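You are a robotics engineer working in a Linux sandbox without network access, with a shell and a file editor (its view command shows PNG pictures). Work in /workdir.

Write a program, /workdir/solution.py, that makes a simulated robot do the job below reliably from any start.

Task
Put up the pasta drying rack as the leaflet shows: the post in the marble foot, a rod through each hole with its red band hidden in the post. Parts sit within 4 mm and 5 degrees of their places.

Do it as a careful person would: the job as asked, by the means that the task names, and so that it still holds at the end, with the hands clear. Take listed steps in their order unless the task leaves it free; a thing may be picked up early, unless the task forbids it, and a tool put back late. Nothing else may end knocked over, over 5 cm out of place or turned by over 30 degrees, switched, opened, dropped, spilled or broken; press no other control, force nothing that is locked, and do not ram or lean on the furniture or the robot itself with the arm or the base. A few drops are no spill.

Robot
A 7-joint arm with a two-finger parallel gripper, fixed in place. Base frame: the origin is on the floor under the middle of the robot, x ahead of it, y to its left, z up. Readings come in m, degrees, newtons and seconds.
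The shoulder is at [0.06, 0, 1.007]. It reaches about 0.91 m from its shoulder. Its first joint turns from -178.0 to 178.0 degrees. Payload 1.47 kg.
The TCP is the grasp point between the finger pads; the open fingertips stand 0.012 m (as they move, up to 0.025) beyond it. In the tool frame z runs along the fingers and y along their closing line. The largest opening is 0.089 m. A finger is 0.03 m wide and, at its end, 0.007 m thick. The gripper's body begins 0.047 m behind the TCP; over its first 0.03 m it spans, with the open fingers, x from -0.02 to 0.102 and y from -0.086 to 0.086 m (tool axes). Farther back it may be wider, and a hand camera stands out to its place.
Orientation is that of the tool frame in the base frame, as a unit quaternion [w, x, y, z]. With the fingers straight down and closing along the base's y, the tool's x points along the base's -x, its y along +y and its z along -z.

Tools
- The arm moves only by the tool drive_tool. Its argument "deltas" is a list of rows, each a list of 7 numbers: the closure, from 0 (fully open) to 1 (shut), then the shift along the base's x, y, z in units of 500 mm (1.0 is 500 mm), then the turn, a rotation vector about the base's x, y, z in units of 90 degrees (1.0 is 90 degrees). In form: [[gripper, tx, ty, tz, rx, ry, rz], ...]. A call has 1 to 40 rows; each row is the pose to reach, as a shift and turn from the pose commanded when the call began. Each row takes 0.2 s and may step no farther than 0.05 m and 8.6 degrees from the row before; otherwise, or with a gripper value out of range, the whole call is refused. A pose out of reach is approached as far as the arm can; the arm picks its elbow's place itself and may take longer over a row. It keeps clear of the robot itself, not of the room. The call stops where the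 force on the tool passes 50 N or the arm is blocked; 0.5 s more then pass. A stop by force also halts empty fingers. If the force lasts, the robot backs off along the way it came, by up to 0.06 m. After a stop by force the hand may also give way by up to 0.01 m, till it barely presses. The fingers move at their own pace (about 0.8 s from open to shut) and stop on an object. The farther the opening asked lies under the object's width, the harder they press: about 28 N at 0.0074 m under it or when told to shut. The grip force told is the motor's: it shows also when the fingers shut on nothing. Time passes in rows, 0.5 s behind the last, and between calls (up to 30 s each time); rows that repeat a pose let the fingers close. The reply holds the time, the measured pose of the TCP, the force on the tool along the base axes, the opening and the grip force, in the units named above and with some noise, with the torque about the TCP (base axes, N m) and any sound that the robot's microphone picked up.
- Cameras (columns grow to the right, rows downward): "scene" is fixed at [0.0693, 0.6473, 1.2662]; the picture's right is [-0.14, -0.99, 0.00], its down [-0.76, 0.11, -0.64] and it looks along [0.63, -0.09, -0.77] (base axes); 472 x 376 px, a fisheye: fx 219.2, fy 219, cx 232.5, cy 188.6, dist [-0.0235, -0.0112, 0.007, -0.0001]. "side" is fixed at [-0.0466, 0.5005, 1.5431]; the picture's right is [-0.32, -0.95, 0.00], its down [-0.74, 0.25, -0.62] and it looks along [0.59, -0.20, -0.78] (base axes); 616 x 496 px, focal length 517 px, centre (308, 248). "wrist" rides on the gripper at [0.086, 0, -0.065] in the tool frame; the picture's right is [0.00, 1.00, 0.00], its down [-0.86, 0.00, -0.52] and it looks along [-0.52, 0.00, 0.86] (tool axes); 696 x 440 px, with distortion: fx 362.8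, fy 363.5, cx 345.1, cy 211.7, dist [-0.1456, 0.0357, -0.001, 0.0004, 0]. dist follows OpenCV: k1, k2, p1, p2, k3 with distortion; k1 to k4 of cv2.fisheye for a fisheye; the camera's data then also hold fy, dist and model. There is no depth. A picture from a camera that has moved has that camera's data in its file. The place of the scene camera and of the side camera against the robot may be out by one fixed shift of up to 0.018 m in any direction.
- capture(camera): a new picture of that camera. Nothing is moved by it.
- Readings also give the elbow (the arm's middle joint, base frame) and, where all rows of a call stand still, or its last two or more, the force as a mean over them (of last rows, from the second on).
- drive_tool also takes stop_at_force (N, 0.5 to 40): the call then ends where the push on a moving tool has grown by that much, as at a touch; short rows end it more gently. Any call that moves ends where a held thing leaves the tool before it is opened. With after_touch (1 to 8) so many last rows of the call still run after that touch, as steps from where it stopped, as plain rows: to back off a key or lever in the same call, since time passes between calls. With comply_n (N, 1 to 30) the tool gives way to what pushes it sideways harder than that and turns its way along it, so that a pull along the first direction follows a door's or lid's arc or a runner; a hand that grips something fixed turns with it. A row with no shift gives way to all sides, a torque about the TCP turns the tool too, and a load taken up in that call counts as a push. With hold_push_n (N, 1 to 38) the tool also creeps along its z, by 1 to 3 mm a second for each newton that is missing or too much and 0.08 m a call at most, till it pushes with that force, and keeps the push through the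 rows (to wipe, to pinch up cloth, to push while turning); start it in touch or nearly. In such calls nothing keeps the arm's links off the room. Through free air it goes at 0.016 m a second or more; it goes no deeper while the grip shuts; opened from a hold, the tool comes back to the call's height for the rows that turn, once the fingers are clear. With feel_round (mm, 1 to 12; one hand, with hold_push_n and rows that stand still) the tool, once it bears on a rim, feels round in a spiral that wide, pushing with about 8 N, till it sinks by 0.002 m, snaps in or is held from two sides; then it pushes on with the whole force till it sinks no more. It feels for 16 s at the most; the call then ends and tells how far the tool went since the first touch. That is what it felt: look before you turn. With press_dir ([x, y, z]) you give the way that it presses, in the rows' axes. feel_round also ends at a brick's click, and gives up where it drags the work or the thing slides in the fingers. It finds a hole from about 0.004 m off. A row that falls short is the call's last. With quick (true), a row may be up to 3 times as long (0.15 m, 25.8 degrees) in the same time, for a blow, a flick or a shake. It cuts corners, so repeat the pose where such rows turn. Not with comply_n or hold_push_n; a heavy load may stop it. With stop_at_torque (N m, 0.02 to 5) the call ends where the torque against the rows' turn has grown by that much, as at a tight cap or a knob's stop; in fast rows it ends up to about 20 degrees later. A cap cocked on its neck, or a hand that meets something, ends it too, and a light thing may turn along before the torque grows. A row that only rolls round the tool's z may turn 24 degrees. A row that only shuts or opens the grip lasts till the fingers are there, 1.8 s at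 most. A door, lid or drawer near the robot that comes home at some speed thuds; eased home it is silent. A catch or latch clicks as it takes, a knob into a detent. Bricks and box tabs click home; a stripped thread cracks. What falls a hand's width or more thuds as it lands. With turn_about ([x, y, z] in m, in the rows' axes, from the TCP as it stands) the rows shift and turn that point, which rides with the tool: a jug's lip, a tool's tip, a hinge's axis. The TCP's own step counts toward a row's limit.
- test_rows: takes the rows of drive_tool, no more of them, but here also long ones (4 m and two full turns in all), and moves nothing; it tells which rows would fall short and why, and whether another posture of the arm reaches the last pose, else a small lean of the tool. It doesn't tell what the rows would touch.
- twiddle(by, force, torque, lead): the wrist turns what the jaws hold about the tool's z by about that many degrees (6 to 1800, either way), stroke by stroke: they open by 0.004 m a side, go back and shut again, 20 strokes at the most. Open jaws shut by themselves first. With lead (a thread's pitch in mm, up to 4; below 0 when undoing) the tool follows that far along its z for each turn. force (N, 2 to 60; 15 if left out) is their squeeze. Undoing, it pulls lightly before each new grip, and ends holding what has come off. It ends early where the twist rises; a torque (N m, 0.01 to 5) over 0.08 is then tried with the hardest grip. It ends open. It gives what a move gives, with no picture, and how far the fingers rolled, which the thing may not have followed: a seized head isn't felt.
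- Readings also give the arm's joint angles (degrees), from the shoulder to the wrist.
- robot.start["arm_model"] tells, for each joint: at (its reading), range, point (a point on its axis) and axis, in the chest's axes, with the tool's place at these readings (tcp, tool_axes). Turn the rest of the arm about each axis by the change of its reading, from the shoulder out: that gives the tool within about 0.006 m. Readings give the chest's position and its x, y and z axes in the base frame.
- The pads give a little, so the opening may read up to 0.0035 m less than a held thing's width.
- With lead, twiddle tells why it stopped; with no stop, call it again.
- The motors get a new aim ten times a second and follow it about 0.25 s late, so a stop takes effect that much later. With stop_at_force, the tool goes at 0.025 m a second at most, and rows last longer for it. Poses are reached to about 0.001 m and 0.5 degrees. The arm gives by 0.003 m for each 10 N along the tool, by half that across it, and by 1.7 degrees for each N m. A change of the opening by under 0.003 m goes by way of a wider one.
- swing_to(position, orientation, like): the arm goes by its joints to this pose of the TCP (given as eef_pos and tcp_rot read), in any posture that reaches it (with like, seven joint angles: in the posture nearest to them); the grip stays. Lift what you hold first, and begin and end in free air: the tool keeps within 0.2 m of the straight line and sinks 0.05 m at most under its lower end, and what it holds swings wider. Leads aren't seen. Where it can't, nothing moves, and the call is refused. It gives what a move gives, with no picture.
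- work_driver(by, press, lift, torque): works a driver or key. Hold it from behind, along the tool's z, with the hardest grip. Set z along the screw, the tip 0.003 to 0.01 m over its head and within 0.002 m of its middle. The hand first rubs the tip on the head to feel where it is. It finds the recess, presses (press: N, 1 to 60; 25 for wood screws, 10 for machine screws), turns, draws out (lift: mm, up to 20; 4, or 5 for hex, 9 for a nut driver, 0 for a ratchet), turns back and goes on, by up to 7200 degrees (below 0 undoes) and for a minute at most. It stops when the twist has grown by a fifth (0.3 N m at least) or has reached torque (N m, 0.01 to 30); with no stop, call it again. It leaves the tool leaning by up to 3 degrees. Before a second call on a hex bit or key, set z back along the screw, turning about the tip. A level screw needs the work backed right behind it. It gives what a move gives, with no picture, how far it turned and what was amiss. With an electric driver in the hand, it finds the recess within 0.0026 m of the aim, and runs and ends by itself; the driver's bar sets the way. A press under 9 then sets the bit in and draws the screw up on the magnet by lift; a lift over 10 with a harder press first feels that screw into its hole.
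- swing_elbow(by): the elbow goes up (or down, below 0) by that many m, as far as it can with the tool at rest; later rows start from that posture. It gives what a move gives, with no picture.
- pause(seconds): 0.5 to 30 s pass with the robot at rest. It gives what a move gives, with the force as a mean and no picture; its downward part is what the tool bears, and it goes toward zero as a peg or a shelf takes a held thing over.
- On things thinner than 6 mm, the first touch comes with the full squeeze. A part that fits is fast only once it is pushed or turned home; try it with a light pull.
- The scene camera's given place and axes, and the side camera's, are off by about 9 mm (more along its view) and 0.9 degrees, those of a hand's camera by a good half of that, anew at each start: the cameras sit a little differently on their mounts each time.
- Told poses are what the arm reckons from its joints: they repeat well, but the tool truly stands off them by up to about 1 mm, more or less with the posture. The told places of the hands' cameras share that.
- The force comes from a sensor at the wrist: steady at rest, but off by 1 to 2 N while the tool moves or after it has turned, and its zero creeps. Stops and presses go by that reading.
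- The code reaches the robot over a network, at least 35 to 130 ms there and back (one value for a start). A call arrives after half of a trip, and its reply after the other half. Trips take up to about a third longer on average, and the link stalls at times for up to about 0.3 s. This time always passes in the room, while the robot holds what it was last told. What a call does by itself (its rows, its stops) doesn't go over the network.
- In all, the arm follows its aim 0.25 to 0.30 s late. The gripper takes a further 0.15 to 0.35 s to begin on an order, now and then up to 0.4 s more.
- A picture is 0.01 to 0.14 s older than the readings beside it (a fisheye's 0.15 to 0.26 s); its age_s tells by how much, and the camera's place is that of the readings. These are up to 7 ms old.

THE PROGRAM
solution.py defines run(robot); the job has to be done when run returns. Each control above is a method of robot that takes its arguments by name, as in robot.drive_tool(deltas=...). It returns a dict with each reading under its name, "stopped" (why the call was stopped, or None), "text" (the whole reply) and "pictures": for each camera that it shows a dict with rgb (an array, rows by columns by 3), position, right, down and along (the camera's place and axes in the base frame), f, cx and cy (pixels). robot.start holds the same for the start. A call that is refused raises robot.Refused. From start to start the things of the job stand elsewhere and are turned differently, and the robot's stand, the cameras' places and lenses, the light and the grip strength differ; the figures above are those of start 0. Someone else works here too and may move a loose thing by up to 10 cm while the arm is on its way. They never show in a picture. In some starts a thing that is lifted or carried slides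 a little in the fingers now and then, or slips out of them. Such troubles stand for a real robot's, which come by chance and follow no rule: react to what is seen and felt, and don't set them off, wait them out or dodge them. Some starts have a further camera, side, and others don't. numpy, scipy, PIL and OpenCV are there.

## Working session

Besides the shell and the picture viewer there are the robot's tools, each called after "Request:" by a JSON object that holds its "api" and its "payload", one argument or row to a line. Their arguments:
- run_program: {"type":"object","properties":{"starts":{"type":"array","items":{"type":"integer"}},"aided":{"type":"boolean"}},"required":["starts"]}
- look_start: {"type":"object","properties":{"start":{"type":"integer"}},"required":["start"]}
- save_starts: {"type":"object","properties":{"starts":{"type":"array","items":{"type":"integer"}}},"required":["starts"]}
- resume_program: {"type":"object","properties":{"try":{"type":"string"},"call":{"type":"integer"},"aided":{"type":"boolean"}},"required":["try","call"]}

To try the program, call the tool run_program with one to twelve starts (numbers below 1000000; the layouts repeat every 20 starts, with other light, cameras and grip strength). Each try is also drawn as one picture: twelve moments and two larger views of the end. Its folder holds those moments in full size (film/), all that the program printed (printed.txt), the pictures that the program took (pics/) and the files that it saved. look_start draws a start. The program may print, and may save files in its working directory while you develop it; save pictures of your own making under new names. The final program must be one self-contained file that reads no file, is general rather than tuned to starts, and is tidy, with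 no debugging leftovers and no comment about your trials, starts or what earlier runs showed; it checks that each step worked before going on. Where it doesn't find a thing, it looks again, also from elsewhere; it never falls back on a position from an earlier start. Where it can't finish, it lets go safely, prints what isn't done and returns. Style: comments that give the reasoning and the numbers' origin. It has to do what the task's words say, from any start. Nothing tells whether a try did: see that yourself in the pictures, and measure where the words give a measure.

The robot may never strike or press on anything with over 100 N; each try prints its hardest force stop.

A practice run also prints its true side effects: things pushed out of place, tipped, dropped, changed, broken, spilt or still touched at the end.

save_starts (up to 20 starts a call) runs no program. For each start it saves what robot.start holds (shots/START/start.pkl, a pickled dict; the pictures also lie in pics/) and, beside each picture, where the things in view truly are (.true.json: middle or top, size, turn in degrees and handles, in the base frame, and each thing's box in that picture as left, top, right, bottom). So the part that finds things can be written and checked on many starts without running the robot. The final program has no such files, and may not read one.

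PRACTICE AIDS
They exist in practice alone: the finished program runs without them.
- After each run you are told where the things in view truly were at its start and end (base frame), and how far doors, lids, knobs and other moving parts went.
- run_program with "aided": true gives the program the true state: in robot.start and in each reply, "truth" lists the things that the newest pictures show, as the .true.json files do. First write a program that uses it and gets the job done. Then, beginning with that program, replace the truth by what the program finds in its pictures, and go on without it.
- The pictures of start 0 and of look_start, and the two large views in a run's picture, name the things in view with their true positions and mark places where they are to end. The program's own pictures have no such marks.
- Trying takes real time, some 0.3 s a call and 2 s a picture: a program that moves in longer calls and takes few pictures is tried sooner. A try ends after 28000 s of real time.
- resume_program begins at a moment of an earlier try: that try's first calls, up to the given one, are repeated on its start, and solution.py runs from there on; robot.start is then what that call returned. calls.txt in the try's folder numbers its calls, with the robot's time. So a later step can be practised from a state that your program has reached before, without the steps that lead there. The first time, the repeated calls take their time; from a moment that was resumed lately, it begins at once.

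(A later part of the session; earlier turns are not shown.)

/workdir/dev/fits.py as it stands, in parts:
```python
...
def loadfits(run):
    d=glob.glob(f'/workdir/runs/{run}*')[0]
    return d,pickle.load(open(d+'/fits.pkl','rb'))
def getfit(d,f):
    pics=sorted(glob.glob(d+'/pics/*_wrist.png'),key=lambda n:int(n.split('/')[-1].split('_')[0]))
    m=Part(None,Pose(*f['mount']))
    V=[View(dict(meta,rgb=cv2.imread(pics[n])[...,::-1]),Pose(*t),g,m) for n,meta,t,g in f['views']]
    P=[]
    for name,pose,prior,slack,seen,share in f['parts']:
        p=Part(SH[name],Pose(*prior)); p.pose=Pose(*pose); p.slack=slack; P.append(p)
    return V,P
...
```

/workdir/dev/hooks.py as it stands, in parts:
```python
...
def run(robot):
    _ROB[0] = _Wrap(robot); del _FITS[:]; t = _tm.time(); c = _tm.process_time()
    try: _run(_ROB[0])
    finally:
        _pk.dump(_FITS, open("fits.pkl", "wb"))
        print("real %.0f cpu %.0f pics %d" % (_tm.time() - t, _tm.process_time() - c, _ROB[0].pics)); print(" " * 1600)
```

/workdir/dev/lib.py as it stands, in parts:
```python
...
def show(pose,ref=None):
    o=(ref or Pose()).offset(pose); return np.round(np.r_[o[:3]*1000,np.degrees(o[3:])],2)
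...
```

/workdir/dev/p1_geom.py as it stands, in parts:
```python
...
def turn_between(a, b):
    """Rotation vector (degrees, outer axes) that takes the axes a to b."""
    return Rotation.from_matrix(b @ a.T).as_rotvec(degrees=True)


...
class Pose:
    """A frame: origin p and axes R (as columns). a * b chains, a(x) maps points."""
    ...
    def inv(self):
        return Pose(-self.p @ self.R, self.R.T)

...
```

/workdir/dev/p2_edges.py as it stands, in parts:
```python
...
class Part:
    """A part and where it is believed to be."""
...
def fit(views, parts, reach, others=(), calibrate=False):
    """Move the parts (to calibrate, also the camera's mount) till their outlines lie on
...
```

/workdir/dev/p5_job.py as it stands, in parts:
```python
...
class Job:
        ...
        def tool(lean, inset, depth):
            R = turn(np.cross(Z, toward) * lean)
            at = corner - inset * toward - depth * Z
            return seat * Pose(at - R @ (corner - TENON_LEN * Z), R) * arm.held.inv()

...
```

```bash
cd /workdir && cat dev/p3_find.py dev/p4_arm.py
```

```text
# ---------------------------------------------------------------- finding
class Plan:
    """A view redrawn from above, as if all in it lay at one height."""

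    def __init__(self, view, height, cell):
        camera = view.camera
        ahead = camera.R[:, 2] / -camera.R[2, 2]
        span = np.arange(-0.6, 0.6, cell)
        self.view, self.cell = view, cell
        self.points = (camera.p + (camera.p[2] - height) * ahead
                       + span[:, None, None] * X + span[None, :, None] * Y)
        pixels = view.project(self.points)
        self.valid = sample(view.clear(), pixels) > 0.99
        red, green, wood = np.moveaxis(sample(view.channels, pixels), -1, 0)
        # The least yellow third of a picture is grey (table, walls, marble), so its
        # tint is the camera's cast.
        grey = self.valid & (wood <= np.percentile(wood[self.valid], 35))
        self.bright, self.red, self.wood = (
            np.where(self.valid, c - np.median(c[grey]), 0) for c in (green, red - green, wood))

    def beside(self, image, by):
        """The image as it reads at a shift (m) from each cell."""
        return np.roll(image, -np.int32(np.round(by[:2] / self.cell)), (0, 1))

    def read(self, image, points):
        return sample(image, ((points - self.points[0, 0]) / self.cell)[..., 1::-1])

    def best(self, score):
        return self.points[np.unravel_index(np.argmax(score), score.shape)]


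def grid(along, a, across, b):
    """The 2-D array of shifts a[i] * along + b[j] * across."""
    return np.reshape(a, (-1, 1, 1)) * along + np.reshape(b, (1, -1, 1)) * across


def find_foot(view):
    """The foot is the grey disc that is brighter than what lies round it."""
    plan = Plan(view, FOOT_TOP, 0.003)
    pale = cv2.GaussianBlur(plan.bright - np.maximum(plan.wood - 0.4, 0), (0, 0), 1.5)
    steps = [plan.beside(pale, 0.074 * n) - plan.beside(pale, 0.104 * n)
             for n in spokes(np.arange(0, 360, 15))]
    score = np.sort(steps, 0)[3:12].mean(0)
    for _ in range(3):
        centre = plan.best(score)
        foot = Part(RIM, Pose(centre), (20, 20, 6, 0.01, 0.01, 0.01))
        fit([view], [foot], 12)
        inside = grid(X, np.linspace(-1, 1, 9) * MOUTH[0], Y, np.linspace(-1, 1, 17) * MOUTH[1])
        turned = [foot.pose * Pose(R=turn(Z * a)) for a in range(0, 180, 3)]
        darkest = min(turned, key=lambda pose: sample(view.rgb, view.project(pose(inside))).sum())
        foot = Part(FOOT, darkest, (5, 5, 5, 0.01, 0.01, 10))
        fit([view], [foot], 4)
        if foot.seen > 50 and foot.share > 0.75:
            return foot
        score[np.linalg.norm(plan.points - centre, axis=-1) < 0.05] = -1
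    return None


def find_leaflet(view, foot, outward):
    """The frame of the leaflet's lower edge, x toward its back: the longest step from
    dark to bright beyond the foot."""
    plan = Plan(view, TABLE_Z, 0.003)
    ranges = np.arange(0.11, 0.4, 0.003)
    found = []
    for heading in outward + np.arange(-60, 61, 2):
        lines = grid(level(heading), ranges, level(heading + 90), np.linspace(-0.2, 0.2, 60))
        rise = np.diff(plan.read(plan.bright, foot.pose.p + lines).mean(1))
        found.append((rise.max(), heading, ranges[rise.argmax()]))
    rise, heading, distance = max(found)
    edge = foot.pose.p + distance * level(heading)
    return Pose([*edge[:2], TABLE_Z], turn(Z * heading)) if rise > 0.1 else None


def find_rods(view):
    """Loose rods: a red patch with a strip of wood running through it."""
    plan = Plan(view, REST_Z, 0.002)
    count, _, stats, centres = cv2.connectedComponentsWithStats(np.uint8(plan.red > 0.65))
    wood = np.clip(plan.wood, 0, 0.8) * (plan.red < 0.45)
    rods = []
    for n in range(1, count):
        if not 25 < stats[n, cv2.CC_STAT_AREA] < 300:     # a band covers 96 cells
            continue
        centre = plan.points[0, 0] + plan.cell * np.r_[centres[n][::-1], 0]
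        headings = np.arange(0, 180, 1.0)
        lines = centre + spokes(headings)[:, None] * np.linspace(-0.125, 0.125, 80)[:, None]
        cover = plan.read(wood, lines).mean(1)
        if cover.max() < 0.3:
            continue
        heading = headings[ndimage.gaussian_filter1d(cover, 1.5, mode="wrap").argmax()]
        rod = Part(ROD, lying(centre, heading), (3, 10, 10, 5, 1, 0.01))
        fit([view], [rod], 6)
        if rod.seen > 40 and rod.share > 0.65:
            rods.append(rod)
    return rods


def find_post(view):
    """The lying post: a wooden strip of its width and length, with table on both sides.
    The dark holes then tell which end is its top, and how it is rolled."""
    plan = Plan(view, TABLE_Z + POST_R, 0.003)
    wood = np.float32((plan.wood > 0.55) & (plan.red < 0.45))
    span = plan.cell * np.arange(-50, 51)
    found = []
    for heading in range(0, 180, 2):
        along, across = (np.abs(grid(X, span, Y, span) @ level(heading + a)) for a in (0, 90))
        strip = (along < 0.141) & (across < 0.016)
        verge = (along < 0.150) & (across < 0.028) & ((across > 0.020) | (along > 0.143))
        score = cv2.filter2D(wood, -1, strip / strip.sum() - 0.5 * verge / verge.sum())
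        found.append((score.max(), heading, plan.best(score)))
    score, heading, centre = max(found, key=lambda f: f[0])
    if score < 0.65:
        return None
    rim = POST_R * spokes(HOLE_TURN[MARK_HOLES])
    guesses = []
    for way in (heading, heading + 180):
        for shift in np.arange(-0.012, 0.013, 0.003) - (POST_LEN - TENON_LEN) / 2:
            for roll in range(-90, 90, 6):
                pose = lying(centre, way) * Pose(shift * Z, turn(Z * roll))
                facing = rim @ unit(pose.inv()(view.camera.p) * [1, 1, 0]) / POST_R
                marks = (rim * np.sign(facing)[:, None])[:, None] + np.multiply.outer(
                    np.column_stack([HOLE_Z[MARK_HOLES], [0.08] * 7]), Z)
                hole, plain = sample(view.channels[..., RED], view.project(pose(marks))).T
                guesses.append((np.clip(plain - hole, 0, 1) @ facing ** 2, pose))
    posts = [Part(POST, pose, (3, 10, 10, 5, 0.5, 10))
             for _, pose in sorted(guesses, key=lambda g: -g[0])[:8]]
    fit([view], posts, 6)
    post = max(posts, key=lambda p: p.share)
    return post if post.seen > 80 and post.share > 0.7 else None


# ---------------------------------------------------------------- the arm
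class Setback(Exception):
    """A step didn't work out; the job takes stock and tries again."""


class Chain:
    """The arm's kinematics, for many postures (rows of joint angles) at once."""

    def __init__(self, start):
        model = start["arm_model"]
        chest = Pose(start["chest position"], np.transpose(start["chest axes"]))
        self.at = np.array(model["at"])
        self.low, self.high = np.transpose(model["range"])
        self.points, self.axes = chest(model["point"]), unit(model["axis"] @ chest.R.T)
        self.tool = chest * Pose(
            model["tcp"], Rotation.from_matrix(np.transpose(model["tool_axes"])).as_matrix())
        self.shoulder = self.points[0]

    def place(self, q):
        """The tool's positions and axes, and each joint's point and axis."""
        R, p = np.tile(np.eye(3), (len(q), 1, 1)), np.zeros((len(q), 3))
        points, axes = np.empty((2, len(q), 7, 3))
        for j, (point, axis) in enumerate(zip(self.points, self.axes)):
            points[:, j], axes[:, j] = p + R @ point, R @ axis
            R = R @ turn(np.outer(q[:, j] - self.at[j], axis))
            p = points[:, j] - R @ point
        return p + R @ self.tool.p, R @ self.tool.R, points, axes

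    def solve(self, pose, q, rounds):
        """Postures near q that reach the pose (damped least squares), and which do."""
        for _ in range(rounds):
            p, R, points, axes = self.place(q)
            spin = Rotation.from_matrix(pose.R @ R.transpose(0, 2, 1)).as_rotvec()
            miss = np.hstack([pose.p - p, 0.3 * spin])      # a radian counts as 0.3 m
            J = np.concatenate([np.cross(axes, p[:, None] - points), 0.3 * axes], 2)
            step = J @ np.linalg.solve(J.transpose(0, 2, 1) @ J + 1e-4 * np.eye(6),
                                       miss[..., None])
            step = np.degrees(step[..., 0])
            step /= np.maximum(1, np.abs(step).max(1, keepdims=True) / 25)
            q = np.clip(q + step, self.low, self.high)
        return q, np.linalg.norm(miss, axis=1) < 1e-3


def hand_balls(gap):
    """Balls (x, y, z, radius; tool frame) that fill the hand: measured on pictures of it."""
    y, z = gap / 2, tip_depth(gap)
    half = [(x, y + 0.0035, z - dz, 0.0045) for x in (-0.011, 0, 0.011) for dz in (0.0045, 0.013)]
    half += [(x, y + 0.006, z - 0.026, 0.008) for x in (-0.009, 0.009)]
    half += [(0, y + 0.010, z - 0.046, 0.016), (0, y + 0.030, z - 0.066, 0.020),
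             (0, 0.028, -0.068, 0.028), (0, 0.018, -0.105, 0.037), (0, 0.012, -0.140, 0.042)]
    middle = [(0, 0, -0.068, 0.026), (-0.042, 0, -0.102, 0.026), (0.091, 0, -0.079, 0.023),
              (0.060, 0, -0.105, 0.015), (0, 0, -0.185, 0.052), (0, 0, -0.245, 0.058)]
    return np.vstack([half, np.multiply(half, [1, -1, 1, 1]), middle])


class Room:
    """What the arm has to keep off: the table, the parts and the leaflet."""

    def __init__(self):
        self.parts, self.leaflet = [], None
        self.floor = TABLE_Z + 0.22     # till the table has been seen, keep well over it

    def distance(self, points):
        gaps = [points[..., 2] - self.floor] + [part.distance(points) for part in self.parts]
        if self.leaflet:
            # Its face leans back by 28 degrees, up to 0.265 m over the table.
            back, _, up = np.moveaxis(self.leaflet.inv()(points), -1, 0)
            gaps.append(np.maximum(0.47 * up - 0.88 * back, up - 0.265))
        return np.min(gaps, 0)


class Arm:
    """The robot: its readings, straight moves, checked swings and pictures."""

    def __init__(self, robot, room):
        self.robot, self.room = robot, room
        self.chain = Chain(robot.start)
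        self.dice = np.random.default_rng(0)
        self.load = self.held = None    # the part in the fingers, and its pose in the tool
        self.read(robot.start)
        self.aim = self.pose            # the pose last commanded
        self.closure = float(np.clip(1 - self.gap / FULL_GAP, 0, 1))
        told = robot.start["pictures"]["wrist"]
        axes = np.column_stack([told[k] for k in ("right", "down", "along")])
        camera = Pose(told["position"], Rotation.from_matrix(axes).as_matrix())
        self.mount = Part(None, self.pose.inv() * camera, (4, 4, 6, 0.6, 0.6, 0.6))

    def read(self, reply):
        """Take in a reply; says whether the call was stopped."""
        w, x, y, z = reply["tcp_rot"]
        self.pose = Pose(reply["eef_pos"], Rotation.from_quat([x, y, z, w]).as_matrix())
        self.joints, self.gap = np.array(reply["joint angles"]), reply["finger_gap"]
        self.force = np.array(reply.get("mean force", reply["wrist_force"]))
        if reply["stopped"]:
            self.aim = self.pose
        if self.load:
            self.load.pose = self.pose * self.held
            if self.gap < self.load.shape.radius:
                raise Setback("the part has left the fingers")
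        return bool(reply["stopped"])

    def bearing(self, point):
        return azimuth_of(point - self.chain.shoulder)

    def rest(self):
        self.read(self.robot.pause(seconds=0.5))

    def look(self):
        self.rest()     # the arm settles for half a second, and a picture is a little old
        picture = self.robot.capture(camera="wrist")["pictures"]["wrist"]
        gap = max(self.gap, 2 * self.load.shape.radius if self.load else 0)
        return View(picture, self.pose, gap, self.mount)

    def grip(self, gap):
        self.closure = float(np.clip(1 - gap / FULL_GAP, 0, 1))
        self.read(self.robot.drive_tool(deltas=[[self.closure, 0, 0, 0, 0, 0, 0]] * 2))

    def slide(self, *poses, limit=None, step=0.02):
        """Go straight through the poses; says whether the tool got there without the
        push on it growing by limit (N)."""
        way = [self.aim]
        for pose in poses:
            way += between(way[-1], pose, steps_for(way[-1], pose, step, 5))
        guard = {"stop_at_force": limit} if limit else {}
        for first in range(1, len(way), 40):
            rows = [[self.closure, *((pose.p - self.aim.p) / 0.5).tolist(),
                     *(turn_between(self.aim.R, pose.R) / 90).tolist()]
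                    for pose in way[first:first + 40]]
            self.aim = way[first + len(rows) - 1]
            if self.read(self.robot.drive_tool(deltas=rows, **guard)):
                return False
        return True

    def move(self, *poses, **how):
        """A straight move on which nothing is to be met."""
        if not self.slide(*poses, **how) or np.linalg.norm(self.pose.p - self.aim.p) > 0.006:
            raise Setback("a move fell short")

    def balls(self):
        """The hand as it is now, with its load."""
        balls = hand_balls(self.gap)
        if not self.load:
            return balls
        _, low, high, radius = self.load.shape
        axis = self.held(np.outer(np.linspace(low + radius / 2, high - radius / 2, 14), Z))
        return np.vstack([balls, np.column_stack([axis, [radius] * len(axis)])])

    def clearance(self, q, balls):
        """For each posture: the room left round the hand, and round the arm's links."""
        p, R, points, axes = self.chain.place(q)
        hand, radii = p[:, None] + balls[:, :3] @ R.transpose(0, 2, 1), balls[:, 3]
        elbow, wrist = points[:, 3:4], points[:, 5:6]
        forearm = wrist - np.array([0, 0.09, 0.18, 0.27])[:, None] * axes[:, 4:5]
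        links = np.concatenate([forearm, elbow], 1)
        # The links are about 0.065 m in radius, as is the column under the shoulder.
        top = self.chain.shoulder
        own = np.minimum(to_segment(hand, top - Z, top), to_segment(hand, top, elbow))
        own = np.minimum(own, to_segment(hand, forearm[:, 2:3], elbow))
        own = np.minimum((own - radii).min(1), to_segment(wrist[:, 0], top - Z, top) - 0.08)
        return ((self.room.distance(hand) - radii).min(1),
                np.minimum(self.room.distance(links).min(1), own) - 0.065)

    def postures(self, poses, balls=None):
        """Postures at the first pose from which the tool can go straight on through the
        others, as (strain, joint angles), the easiest first."""
        chain = self.chain
        balls = self.balls() if balls is None else balls
        seeds = self.dice.uniform([-70, -40, -80, 60, -170, -60, -170],
                                  [70, 60, 80, 150, 170, 120, 170], (250, 7))
        seeds[:, 0] += self.bearing(poses[0].p)
        seeds[:150, 4] /= 3
        q, reached = chain.solve(poses[0], np.vstack([seeds, self.joints]), 30)
        q = first = q[reached]
        if not len(q):
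            return []
        way = poses[:1]
        for pose in poses[1:]:
            way += between(way[-1], pose, steps_for(way[-1], pose, 0.04, 10))
        strain = np.zeros(len(q))
        for pose in way:
            q, reached = chain.solve(pose, q, 6)
            spare = np.minimum(q - chain.low, chain.high - q)
            room = self.clearance(q, balls)[1]
            # Wanted: joints 25 degrees off their ends, a bent elbow that isn't swung
            # out, 0.05 m round the links, and a wrist that isn't turned over.
            swing = np.abs(chain.place(q)[3][:, 3, 2])
            here = (np.sum(np.maximum(1 - spare / 25, 0) ** 2, 1) * 3 + swing ** 2
                    + np.maximum(1.5 - q[:, 3] / 40, 0) ** 2 * 4
                    + np.maximum(1 - room / 0.05, 0) ** 2 * 3 + (q[:, 4] / 180) ** 2)
            fine = reached & (room > 0.01) & (spare.min(1) > 4)
            strain = np.maximum(strain, np.where(fine, here, np.inf))
        strain += np.abs(first - self.joints).max(1) / 600
        return [(strain[n], first[n]) for n in np.argsort(strain) if strain[n] < np.inf]

    def swing_room(self, starts, ends):
        """Least clearance on each swing by the joints. -1 where the tool would stray or
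        sink more than swing_to allows, as the robot would then choose a way of its own."""
        q = np.linspace(starts, ends, 40, axis=1)
        room = np.minimum(*self.clearance(q.reshape(-1, 7), self.balls())).reshape(len(q), -1)
        p = self.chain.place(q.reshape(-1, 7))[0].reshape(len(q), -1, 3)
        strays = to_segment(p, p[:, :1], p[:, -1:] + 1e-6).max(1) > 0.18
        sinks = p[:, :, 2].min(1) < np.minimum(p[:, 0, 2], p[:, -1, 2]) - 0.04
        return np.where(strays | sinks, -1, room.min(1))

    def route(self, goal):
        """Postures to swing through, ending with the goal; None if no clear way is found."""
        ends = np.array([self.joints, goal])
        need = min(0.03, np.min(self.clearance(ends, self.balls())) - 0.003)
        if self.swing_room(ends[:1], ends[1:])[0] > need:
            return [goal]
        for stops in (1, 1, 2, 2, 2):
            # Stops on the way are drawn round the direct swing, with the arm raised.
            shares = np.sort(self.dice.uniform(0, 1, (60, stops, 1)), 1)
            aside = self.dice.normal([0, -15, 0, -15, 0, 20, 0], [15, 15, 15, 15, 20, 25, 20],
                                     (60, stops, 7)) * np.linspace(0.2, 1.5, 60)[:, None, None]
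            vias = np.clip(ends[0] + shares * (ends[1] - ends[0]) + aside,
                           self.chain.low + 8, self.chain.high - 8)
            ways = np.concatenate([np.tile(ends[0], (60, 1, 1)), vias,
                                   np.tile(goal, (60, 1, 1))], 1)
            for leg in range(stops + 1):
                if len(ways):
                    ways = ways[self.swing_room(ways[:, leg], ways[:, leg + 1]) > need]
            if len(ways):
                return list(ways[0, 1:])
        return None

    def swing(self, q):
        p, R = (value[0] for value in self.chain.place(q[None])[:2])
        x, y, z, w = Rotation.from_matrix(R).as_quat().tolist()
        reply = self.robot.swing_to(position=p.tolist(), orientation=[w, x, y, z], like=q.tolist())
        self.aim = Pose(p, R)
        if self.read(reply):
            raise Setback("a swing was stopped")

    def travel(self, *options):
        """Swing to the first pose of the easiest option (a list of poses that are to follow
        one another), and return that option's number."""
        ranked = sorted(((strain, n, q) for n, poses in enumerate(options)
                         for strain, q in self.postures(poses)), key=lambda r: r[0])
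        tried = []
        for strain, n, goal in ranked:
            if len(tried) == 6:
                break
            if any(np.abs(goal - other).max() < 25 for other in tried):
                continue
            tried.append(goal)
            way = self.route(goal)
            trace("travel", n, round(strain, 2), np.int32(goal), way and len(way))  #DEV
            if way is None:
                continue
            try:
                for q in way:
                    self.swing(q)
                return n
            except self.robot.Refused:
                continue
        raise Setback("no clear way to the next pose")
```

```bash
cd /workdir && cat dev/p5_job.py dev/lib.py dev/fits.py dev/mont.py ld.py
```

```text
# ---------------------------------------------------------------- the job
def grasp(point, heading, tilt, width, below):
    """Tool pose that holds a level round part at a point of its axis, with the middle of
    the fingertips so far below the axis."""
    R = hand_axes(heading, tilt)
    return Pose(point + (below / np.cos(np.radians(tilt)) - tip_depth(width)) * R[:, 2], R)


class Job:
    def __init__(self, robot):
        self.room = Room()
        self.arm = Arm(robot, self.room)
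        self.foot = self.post = None
        self.loose = []         # rods that lie about
        self.placed = {}        # rods in the post, by hole

    def update_room(self):
        parts = [self.foot, self.post, *self.loose, *self.placed.values()]
        self.room.parts = [part for part in parts if part and part is not self.arm.load]

    def vantage(self, target, distance, heading, tilt):
        """Tool pose that has the target in the free part of the picture, over the fingers."""
        R = hand_axes(heading, tilt)
        sight = turn(Y * -24) @ Z
        return Pose(target - R @ (distance * sight + self.arm.mount.pose.p), R)

    def look_at(self, target, distance, tilt, headings=(-25, 25)):
        """headings count from the target's bearing; the arm takes the easiest."""
        bearing = self.arm.bearing(target)
        self.arm.travel(*([self.vantage(target, distance, bearing + h, tilt)] for h in headings))
        return self.arm.look()

    def search_foot(self):
        for bearing in (15, -35, 65, -85, 115):
            spot = self.arm.chain.shoulder * [1, 1, 0] + 0.45 * level(bearing) + TABLE_Z * Z
            foot = find_foot(self.look_at(spot, 0.58, -12))
            if foot:
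                return foot
        raise Setback("the marble foot is not to be seen")

    def survey(self):
        self.foot = self.search_foot()
        view = self.look_at(self.foot.pose.p, 0.55, -5)
        self.room.leaflet = find_leaflet(view, self.foot, self.arm.bearing(self.foot.pose.p))
        self.loose, self.post = find_rods(view), find_post(view)
        self.room.floor = TABLE_Z
        self.update_room()
        trace("survey", self.foot.pose, self.room.leaflet, len(self.loose), self.post and self.post.pose)  #DEV
        return view

    def calibrate(self, first):
        views = [first]
        self.foot.expect(Pose([*self.foot.pose.p[:2], FOOT_TOP], self.foot.pose.R),
                         (20, 20, 0.3, 0.01, 0.01, 5))
        for rod in self.loose:
            rod.expect(lying([*rod.pose.p[:2], REST_Z], azimuth_of(rod.pose.R[:, 2])),
                       (0.3, 20, 20, 5, 0.05, 0.01))
        parts = [self.foot, *self.loose]
        fit(views, parts, 10, calibrate=True)
        side = np.sign(self.arm.joints[6])
        for heading, tilt, distance in ((30, 15, 0.3), (90, -15, 0.3), (170, -22, 0.32),
                                        (-100, 5, 0.24), (-40, -20, 0.22)):
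            views.append(self.look_at(self.foot.pose.p, distance, tilt, [side * heading]))
            fit(views, parts, 14, calibrate=True)
            trace("mount", self.arm.mount.prior.inv() * self.arm.mount.pose, self.foot.pose, [round(p.share, 2) for p in parts])  #DEV

    def take(self, part, width):
        """Shut the fingers on the part."""
        self.arm.grip(0)
        trace("gap", self.arm.gap)  #DEV
        if not width - 0.0045 < self.arm.gap < width + 0.002:
            raise Setback("the fingers missed the part")
        self.arm.load, self.arm.held = part, self.arm.pose.inv() * part.pose
        self.update_room()

    def release(self, gap):
        self.arm.load = None
        self.arm.grip(gap)
        self.update_room()

    def check_load(self):
        arm = self.arm
        view = arm.look()
        fit([view], [arm.load.expect(arm.load.pose, (3, 3, 5, 2, 2, 3))], 12)
        trace("held", arm.load.prior.inv() * arm.load.pose, arm.load.seen, arm.load.share)  #DEV
        arm.held = arm.pose.inv() * arm.load.pose

    def lift_post(self):
        arm, post = self.arm, self.post
        middle = post.pose(0.11 * Z)
        side = azimuth_of(post.pose.R[:, 2]) - arm.bearing(middle)
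        view = self.look_at(middle, 0.3, 0, [side, side - 90])
        self.post = post = find_post(view)
        heading = azimuth_of(post.pose.R[:, 2])
        trace("post", post.pose(0.117 * Z), heading, post.share)  #DEV
        self.update_room()
        choices = []
        for tilt in (-35, -25, -15, -5, 5):
            hold = grasp([*post.pose((0.135 + tilt / 1500) * Z)[:2], TABLE_Z + POST_R], heading, tilt,
                         2 * POST_R, 0.013 - 0.015 * np.sin(np.radians(abs(tilt))))
            seat = self.seat(hold.inv() * post.pose) * post.pose.inv() * hold
            found = [arm.postures([pose.shifted(0.06 * Z), pose]) for pose in (hold, seat)]
            trace("tilt", tilt, [f and round(f[0][0], 2) for f in found])  #DEV
            if all(found):
                choices.append((sum(f[0][0] for f in found), hold))
        hold = min(choices, key=lambda c: c[0])[1]
        arm.grip(0.054)
        arm.travel([hold.shifted(0.06 * Z), hold])
        arm.move(hold, limit=8)
        self.take(post, 2 * POST_R)
        self.check_load()
        arm.move(hold.shifted(0.06 * Z), step=0.01)
        self.check_load()

    def seat(self, held):
        """The post's pose in the foot; of the two, that with the hand on the robot's side."""
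        seats = [self.foot.pose * Pose(R=turn(Z * a)) for a in (0, 180)]
        outward = level(self.arm.bearing(self.foot.pose.p))
        return max(seats, key=lambda seat: (seat * held.inv()).R[:, 2] @ outward)

    def plant_post(self):
        arm = self.arm
        seat = self.seat(arm.held)
        far = np.sign((arm.held.inv()).R[0, 2])
        toward = np.array([far, 1, 0])
        corner = toward * [*TENON, 0]

        def tool(lean, inset, depth):
            R = turn(np.cross(Z, toward) * lean)
            at = corner - inset * toward - depth * Z
            return seat * Pose(at - R @ (corner - TENON_LEN * Z), R) * arm.held.inv()

        def where(name):
            arm.rest()
            now = seat.inv() * arm.pose * arm.held
            trace(name, 1000 * (now(corner - TENON_LEN * Z) - corner) * [far, 1, 1], now, arm.force)

        arm.travel([tool(7, 0.004, -0.04), tool(7, 0.004, 0), tool(0, 0, TENON_LEN)])
        self.check_load()
        arm.move(tool(7, 0.004, -0.006))
        where("above")
        trace(arm.slide(tool(7, 0.004, 0.005), limit=3, step=0.001))
        where("touch")
        depth = -(seat.inv() * arm.pose * arm.held)(corner - TENON_LEN * Z)[2]
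        trace(arm.slide(tool(7, -0.002, depth + 0.001), limit=10, step=0.001))
        where("corner")
        trace(arm.slide(tool(7, -0.002, depth + 0.004), limit=8, step=0.001))
        where("down")
        trace(arm.slide(tool(3, -0.0015, depth + 0.004), tool(0, -0.001, depth + 0.004), limit=10, step=0.002))
        where("upright")
        trace(arm.slide(tool(0, 0, TENON_LEN + 0.006), limit=15, step=0.002))
        where("home")
        self.release(0.07)
        arm.move(arm.aim.shifted(-0.06 * arm.aim.R[:, 2]))
        self.post.expect(seat, (3, 3, 5, 2, 2, 3))
        self.update_room()
        views = [self.look_at(seat(0.13 * Z), 0.27, 25, [h]) for h in (-40, -90)]
        fit(views, [self.post, self.foot.expect(self.foot.pose, (5, 5, 1, 0.01, 0.01, 0.01))], 10, [self.post])
        trace("stands", seat.inv() * self.post.pose, self.post.share, self.foot.pose, self.foot.share)


def run(robot):
    job = Job(robot)
    job.calibrate(job.survey())
    job.lift_post()
    job.plant_post()
import glob,pickle,sys,json
sys.path.insert(0,'/workdir/dev'); sys.path.insert(0,'/workdir')
from mont import mont
def trace(*a): print(*a)
def trace_fit(*a): pass
for f in sorted(glob.glob('/workdir/dev/p[0-9]_*.py')): exec(compile(open(f).read(),f,'exec'))
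np.set_printoptions(precision=4,suppress=True,linewidth=200)
def draw(view,parts,s=2,gain=None,mask=False):
    gain=gain or 230/np.percentile(view.rgb,99.5)
    im=cv2.resize(np.uint8(np.clip(view.rgb[...,::-1]*gain,0,255)),None,fx=s,fy=s,interpolation=cv2.INTER_CUBIC)
    if mask:
        c,_=cv2.findContours(cv2.resize(np.uint8(1-view.clear()),None,fx=s,fy=s,interpolation=0),cv2.RETR_LIST,cv2.CHAIN_APPROX_SIMPLE); cv2.drawContours(im,c,-1,(255,100,0),1)
    for p in parts:
        tc=view.camera.inv()*p.pose
        for u in view.pixels(tc(p.shape.outline(tc.inv().p)[:,:3])):
            if abs(u).max()<3000: cv2.circle(im,tuple(int(round(x)) for x in (u+0.5)*s-0.5),1,(0,255,0) if p.shape.radius<0.01 else (255,0,255),-1)
    return im
def show(pose,ref=None):
    o=(ref or Pose()).offset(pose); return np.round(np.r_[o[:3]*1000,np.degrees(o[3:])],2)
def toolof(l):
    q=l['tcp_rot']; return Pose(l['eef_pos'],Rotation.from_quat([*q[1:],q[0]]).as_matrix())
class Fake:
    class Refused(Exception): pass
    def __init__(s,start): s.start=start
# usage: fits.py RUNPREFIX [cols scale call...]   (lists fits, or draws the last fit made at those calls)
from lib import *
SH={'rod_outline':ROD,'post_outline':POST,'foot_outline':FOOT,'rim_outline':RIM}
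def loadfits(run):
    d=glob.glob(f'/workdir/runs/{run}*')[0]
    return d,pickle.load(open(d+'/fits.pkl','rb'))
def getfit(d,f):
    pics=sorted(glob.glob(d+'/pics/*_wrist.png'),key=lambda n:int(n.split('/')[-1].split('_')[0]))
    m=Part(None,Pose(*f['mount']))
    V=[View(dict(meta,rgb=cv2.imread(pics[n])[...,::-1]),Pose(*t),g,m) for n,meta,t,g in f['views']]
    P=[]
    for name,pose,prior,slack,seen,share in f['parts']:
        p=Part(SH[name],Pose(*prior)); p.pose=Pose(*pose); p.slack=slack; P.append(p)
    return V,P
if __name__=='__main__':
    d,F=loadfits(sys.argv[1])
    if len(sys.argv)==2:
        for f in F: print(f['call'],[v[0] for v in f['views']],[(p[0][:4],int(p[4]),round(float(p[5]),2)) for p in f['parts']])
    else:
        ims=[]
        for c in sys.argv[4:]:
            V,P=getfit(d,[f for f in F if f['call']<=int(c.rstrip('a'))][-1])
            for v in (V if c.endswith('a') else V[-1:]):
                im=draw(v,P,float(sys.argv[3])); cv2.putText(im,c,(3,15),0,0.5,(0,255,255)); ims.append(im)
        mont(ims,int(sys.argv[2]),'/workdir/pics/m.png')
import sys,cv2,numpy as np
def mont(ims,cols,out,scale=1):
    h=max(i.shape[0] for i in ims); w=max(i.shape[1] for i in ims)
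    ims=[cv2.copyMakeBorder(i,0,h-i.shape[0],0,w-i.shape[1],cv2.BORDER_CONSTANT) for i in ims]
    while len(ims)%cols: ims.append(np.zeros_like(ims[0]))
    m=np.vstack([np.hstack(ims[r:r+cols]) for r in range(0,len(ims),cols)])
    if scale!=1: m=cv2.resize(m,None,fx=scale,fy=scale,interpolation=cv2.INTER_AREA if scale<1 else cv2.INTER_CUBIC)
    cv2.imwrite(out,m)
if __name__=='__main__':
    ims=[]
    for f in sys.argv[3:]:
        i=cv2.imread(f); cv2.putText(i,f.split('/')[-1][:-4],(3,15),0,0.5,(0,255,255),1); ims.append(i)
    mont(ims,int(sys.argv[1]),'/workdir/pics/m.png',float(sys.argv[2]))
import pickle,json,glob,numpy as np
def load(s):
    return pickle.load(open(f'shots/{s}/start.pkl','rb'))
def truth(s):
    T={}
    for f in glob.glob(f'shots/{s}/pics/*.true.json'):
        for t in json.load(open(f))['things']:
            T[(t['name'],tuple(t.get('centre',t.get('top',[]))))]=t
    return list(T.values())
```

```bash
cd /workdir && cat runs/004_start2/printed.txt | cut -c1-300 | head -60; ls runs/004_start2 runs/004_start2/pics; python3 dev/fits.py 004; python3 dev/fits.py 004 3 0.9 100a
```

```text
#0 travel 1 0.13 [-105 -13 105 65 6 120 142] 1
#3 travel 1 0.12 [-49 -12 38 85 5 108 141] 1
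#6 survey <520.2 17.2 764.1 | 0.00 0.00 0.85> <669.9 -8.9 740.0 | 0.00 0.00 -9.88> 8 None
#6 travel 0 0.11 [-4 -22 -4 144 10 47 133] 1
#9 mount <-1.6 -4.1 -10.2 | -0.05 -0.37 0.41> <515.0 8.5 771.9 | -0.00 0.00 0.37> [1 1 1 1 0.97 1 0.99 0.94 0.96]
#9 travel 0 0.05 [-13 -1 24 117 -15 66 106] 1
#12 mount <0.6 -4.6 -10.0 | 0.02 -0.34 0.76> <512.6 10.3 771.8 | -0.00 0.00 -0.28> [1 1 1 1 0.98 1 0.99 0.97 0.97]
#12 travel 0 0.15 [8 -28 -3 147 -10 40 20] 1
#15 mount <-0.4 -4.2 -10.4 | -0.01 -0.13 0.81> <512.7 10.8 772.2 | -0.00 0.00 -0.34> [1 0.99 0.99 0.92 0.99 0.93 0.99 0.92 0.96]
#15 travel 0 0.15 [-42 2 48 123 -7 56 -71] 1
#18 mount <-0.9 -4.3 -10.2 | -0.01 -0.08 0.89> <512.9 10.8 771.9 | 0.00 0.00 -0.42> [0.97 0.99 0.95 0.93 0.99 0.92 0.98 0.93 0.96]
#18 travel 0 0.14 [-16 22 10 99 6 75 -149] 1
#21 mount <-1.1 -5.9 -8.9 | -0.20 -0.11 1.18> <513.3 11.0 771.1 | 0.00 0.00 -0.43> [0.97 0.95 0.94 0.95 0.95 0.89 0.96 0.95 0.94]
real 47 cpu 4 pics 7
                                                                                                                                                                                                                                                                                                            
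Traceback (most recent call last):
  File "solution.py", line 986, in run
    try: _run(_ROB[0])
         ~~~~^^^^^^^^^
  File "solution.py", line 945, in run
    job.lift_post()
    ~~~~~~~~~~~~~^^
  File "solution.py", line 870, in lift_post
    middle = post.pose(0.11 * Z)
             ^^^^^^^^^
AttributeError: 'NoneType' object has no attribute 'pose'
runs/004_start2:
calls.txt
film
film.png
fits.pkl
pics
printed.txt
solution.py

runs/004_start2/pics:
000_scene.json
000_scene.png
000_side.json
000_side.png
000_wrist.json
000_wrist.png
003_wrist.json
003_wrist.png
007_wrist.json
007_wrist.png
011_wrist.json
011_wrist.png
014_wrist.json
014_wrist.png
018_wrist.json
018_wrist.png
022_wrist.json
022_wrist.png
025_wrist.json
025_wrist.png
3 [1] [('rim_', 44, 1.0)]
3 [1] [('foot', 90, 1.0)]
6 [2] [('rod_', 54, 1.0)]
6 [2] [('rod_', 51, 1.0)]
6 [2] [('rod_', 49, 1.0)]
6 [2] [('rod_', 76, 1.0)]
6 [2] [('rod_', 47, 1.0)]
6 [2] [('rod_', 76, 1.0)]
6 [2] [('rod_', 76, 1.0)]
6 [2] [('rod_', 76, 1.0)]
6 [2] [('post', 141, 0.11), ('post', 144, 0.1), ('post', 150, 0.11), ('post', 139, 0.1), ('post', 147, 0.09), ('post', 138, 0.11), ('post', 150, 0.11), ('post', 135, 0.09)]
6 [2] [('foot', 85, 1.0), ('rod_', 54, 1.0), ('rod_', 52, 1.0), ('rod_', 49, 1.0), ('rod_', 76, 1.0), ('rod_', 47, 1.0), ('rod_', 76, 1.0), ('rod_', 76, 1.0), ('rod_', 76, 1.0)]
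9 [2, 3] [('foot', 170, 1.0), ('rod_', 77, 1.0), ('rod_', 71, 1.0), ('rod_', 66, 1.0), ('rod_', 143, 0.97), ('rod_', 57, 1.0), ('rod_', 143, 0.99), ('rod_', 144, 0.94), ('rod_', 141, 0.96)]
12 [2, 3, 4] [('foot', 275, 1.0), ('rod_', 92, 1.0), ('rod_', 71, 1.0), ('rod_', 65, 1.0), ('rod_', 194, 0.98), ('rod_', 57, 1.0), ('rod_', 203, 0.99), ('rod_', 220, 0.97), ('rod_', 197, 0.97)]
15 [2, 3, 4, 5] [('foot', 381, 1.0), ('rod_', 148, 0.99), ('rod_', 147, 0.99), ('rod_', 142, 0.92), ('rod_', 231, 0.99), ('rod_', 133, 0.93), ('rod_', 263, 0.99), ('rod_', 291, 0.92), ('rod_', 272, 0.96)]
18 [2, 3, 4, 5, 6] [('foot', 470, 0.97), ('rod_', 201, 0.99), ('rod_', 200, 0.95), ('rod_', 202, 0.93), ('rod_', 231, 0.99), ('rod_', 201, 0.92), ('rod_', 263, 0.98), ('rod_', 296, 0.93), ('rod_', 272, 0.96)]
21 [2, 3, 4, 5, 6, 7] [('foot', 576, 0.97), ('rod_', 256, 0.95), ('rod_', 239, 0.94), ('rod_', 234, 0.95), ('rod_', 249, 0.95), ('rod_', 227, 0.89), ('rod_', 281, 0.96), ('rod_', 310, 0.95), ('rod_', 280, 0.94)]
```

View /workdir/pics/m.png

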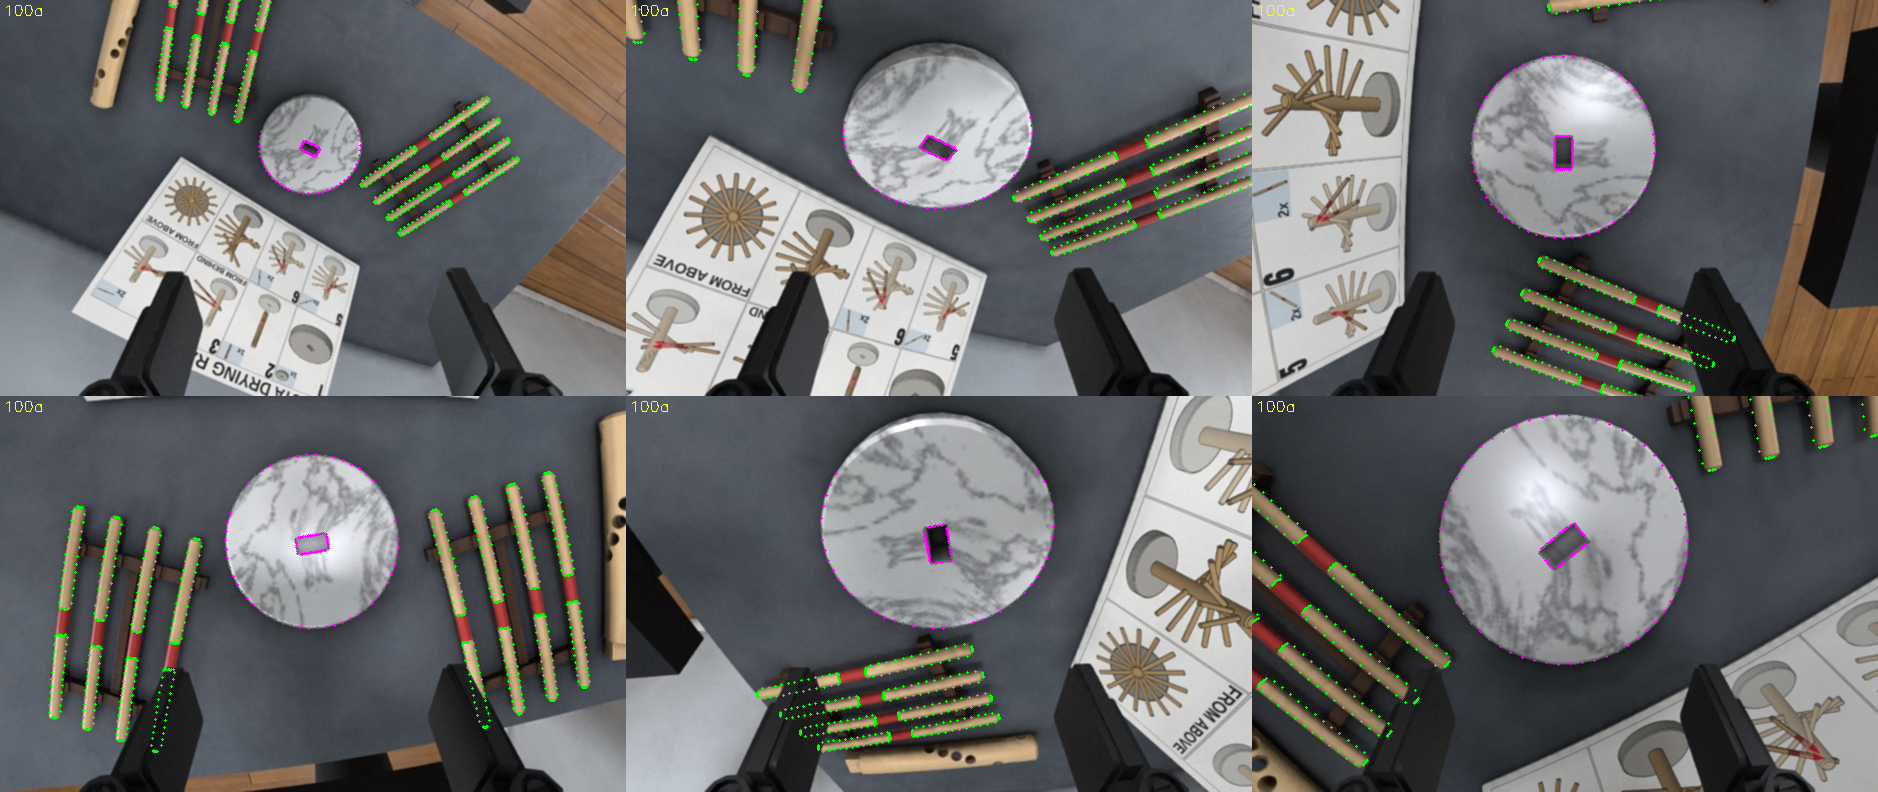

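```bash
cd /workdir && sed -i 's/; print(" " \* 1600)//' dev/hooks.py && cat > dev/t9.py <<'E'
from fits import *
d,F=loadfits('004')
f=F[-1]
V,P=getfit(d,f)
def told(meta):
    return Pose(meta['position'],Rotation.from_matrix(np.column_stack([meta[k] for k in ('right','down','along')])).as_matrix())
print(f['views'][0][1])
ms=[v.tool.inv()*told(x[1]) for v,x in zip(V,f['views'])]
for m in ms: print(show(m,ms[0]))
for mode in (0,1):
    V,P=getfit(d,f)
    m=V[0].mount; m.prior=ms[0]; m.slack=np.r_[.006,.006,.008,.02,.02,.02]
    if mode:
        for v,x in zip(V,f['views']): v.tool=told(x[1])*ms[0].inv()
    fit(V,P,5,calibrate=True)
    print(mode,show(m.pose,m.prior),show(P[0].pose),[round(p.share,2) for p in P])
    # per-view camera residual with parts fixed
    for v in V:
        mm=Part(None,m.pose,(3,3,3,1,1,1)); v.mount=mm
        Q=[Part(p.shape,p.pose,(0.001,)*6) for p in P]
        fit([v],Q,3,calibrate=True)
        t=v.tool*mm.pose*m.pose.inv()
        ft=(v.tool*m.pose*mm.pose.inv()*v.tool.inv())*P[0].pose
        print('  ',np.round((t.p-v.tool.p)*1000,2),np.round(turn_between(v.tool.R,t.R),2),'foot seen at',show(ft,P[0].pose))
E
python3 dev/t9.py; cat runs/004_start2/calls.txt | head -30
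```

```text
{'position': array([ 0.3608, -0.0642,  1.284 ]), 'right': array([-0.4556,  0.8903, -0.002 ]), 'down': array([0.7979, 0.4094, 0.4425]), 'along': array([ 0.3948,  0.1999, -0.8968]), 'f': 362.8, 'cx': 345.1, 'cy': 211.7, 'fy': 363.5, 'dist': array([-0.1456,  0.0357, -0.001 ,  0.0004,  0.    ]), 'model': 'radial', 'age_s': 0.107}
[0. 0. 0. 0. 0. 0.]
[ 0.07  0.49  0.32 -0.03  0.05  0.05]
[ 0.02  0.22  0.32 -0.02 -0.14  0.05]
[-1.    0.15 -0.06  0.18 -0.02  0.05]
[-0.58 -0.03 -0.22  0.22  0.05  0.05]
[-0.08 -1.12  0.12  0.    0.05  0.1 ]
0 [-1.05 -5.89 -8.71 -0.18 -0.04  1.33] [513.27  11.   771.12   0.     0.    -0.45] [np.float64(0.97), np.float64(0.96), np.float64(0.94), np.float64(0.94), np.float64(0.95), np.float64(0.87), np.float64(0.96), np.float64(0.94), np.float64(0.94)]
   [ 0.5  -0.63 -0.41] [ 0.01  0.05 -0.04] foot seen at [-0.11  0.58  0.47 -0.01 -0.05  0.04]
   [ 0.44  0.73 -0.09] [-0.06 -0.09  0.18] foot seen at [-0.6  -0.73  0.03  0.06  0.09 -0.18]
   [0.44 0.62 0.14] [0.   0.03 0.  ] foot seen at [-0.32 -0.63 -0.13 -0.   -0.03 -0.  ]
   [-0.57  0.34  0.33] [-0.09 -0.13 -0.06] foot seen at [ 0.08  0.08 -0.46  0.09  0.13  0.06]
   [-0.71  0.21  0.77] [ 0.05 -0.26  0.14] foot seen at [ 0.02 -0.33 -0.75 -0.05  0.26 -0.14]
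   [-1.33 -0.47 -0.76] [ 0.01 -0.41 -0.02] foot seen at [ 0.47  0.44  1.02 -0.01  0.41  0.02]
1 [-0.88 -4.93 -9.01 -0.14  0.09  0.68] [513.46  11.75 771.74   0.     0.     0.09] [np.float64(0.98), np.float64(0.98), np.float64(0.99), np.float64(0.97), np.float64(0.96), np.float64(0.92), np.float64(0.98), np.float64(0.94), np.float64(0.95)]
   [-0.38 -1.03 -0.48] [ 0.07 -0.06 -0.1 ] foot seen at [-0.13  0.65  0.35 -0.07  0.06  0.1 ]
   [ 0.07 -0.2  -0.72] [ 0.11 -0.06  0.16] foot seen at [-0.16 -0.35  0.57 -0.11  0.06 -0.16]
   [0.43 0.66 0.34] [-0.08  0.04  0.03] foot seen at [-0.31 -0.39 -0.37  0.08 -0.04 -0.03]
   [-0.41  0.68  0.29] [-0.13 -0.08 -0.06] foot seen at [ 0.13 -0.14 -0.38  0.13  0.08  0.06]
   [-1.1   0.88  0.78] [-0.14 -0.43  0.16] foot seen at [-0.05 -0.52 -0.81  0.14  0.43 -0.16]
   [-1.03 -0.2  -0.51] [-0.06 -0.35  0.01] foot seen at [ 0.31  0.33  0.77  0.06  0.35 -0.01]
1 1.9 s swing_to
2 2.9 s pause
3 3.0 s capture
4 5.2 s swing_to
5 6.3 s pause
6 6.3 s capture
7 9.6 s swing_to
8 10.6 s pause
9 10.7 s capture
10 12.2 s swing_to
11 13.3 s pause
12 13.3 s capture
13 16.2 s swing_to
14 17.2 s pause
15 17.2 s capture
16 20.2 s swing_to
17 21.2 s pause
18 21.2 s capture
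19 24.2 s swing_to
20 25.2 s pause
21 25.3 s capture
```

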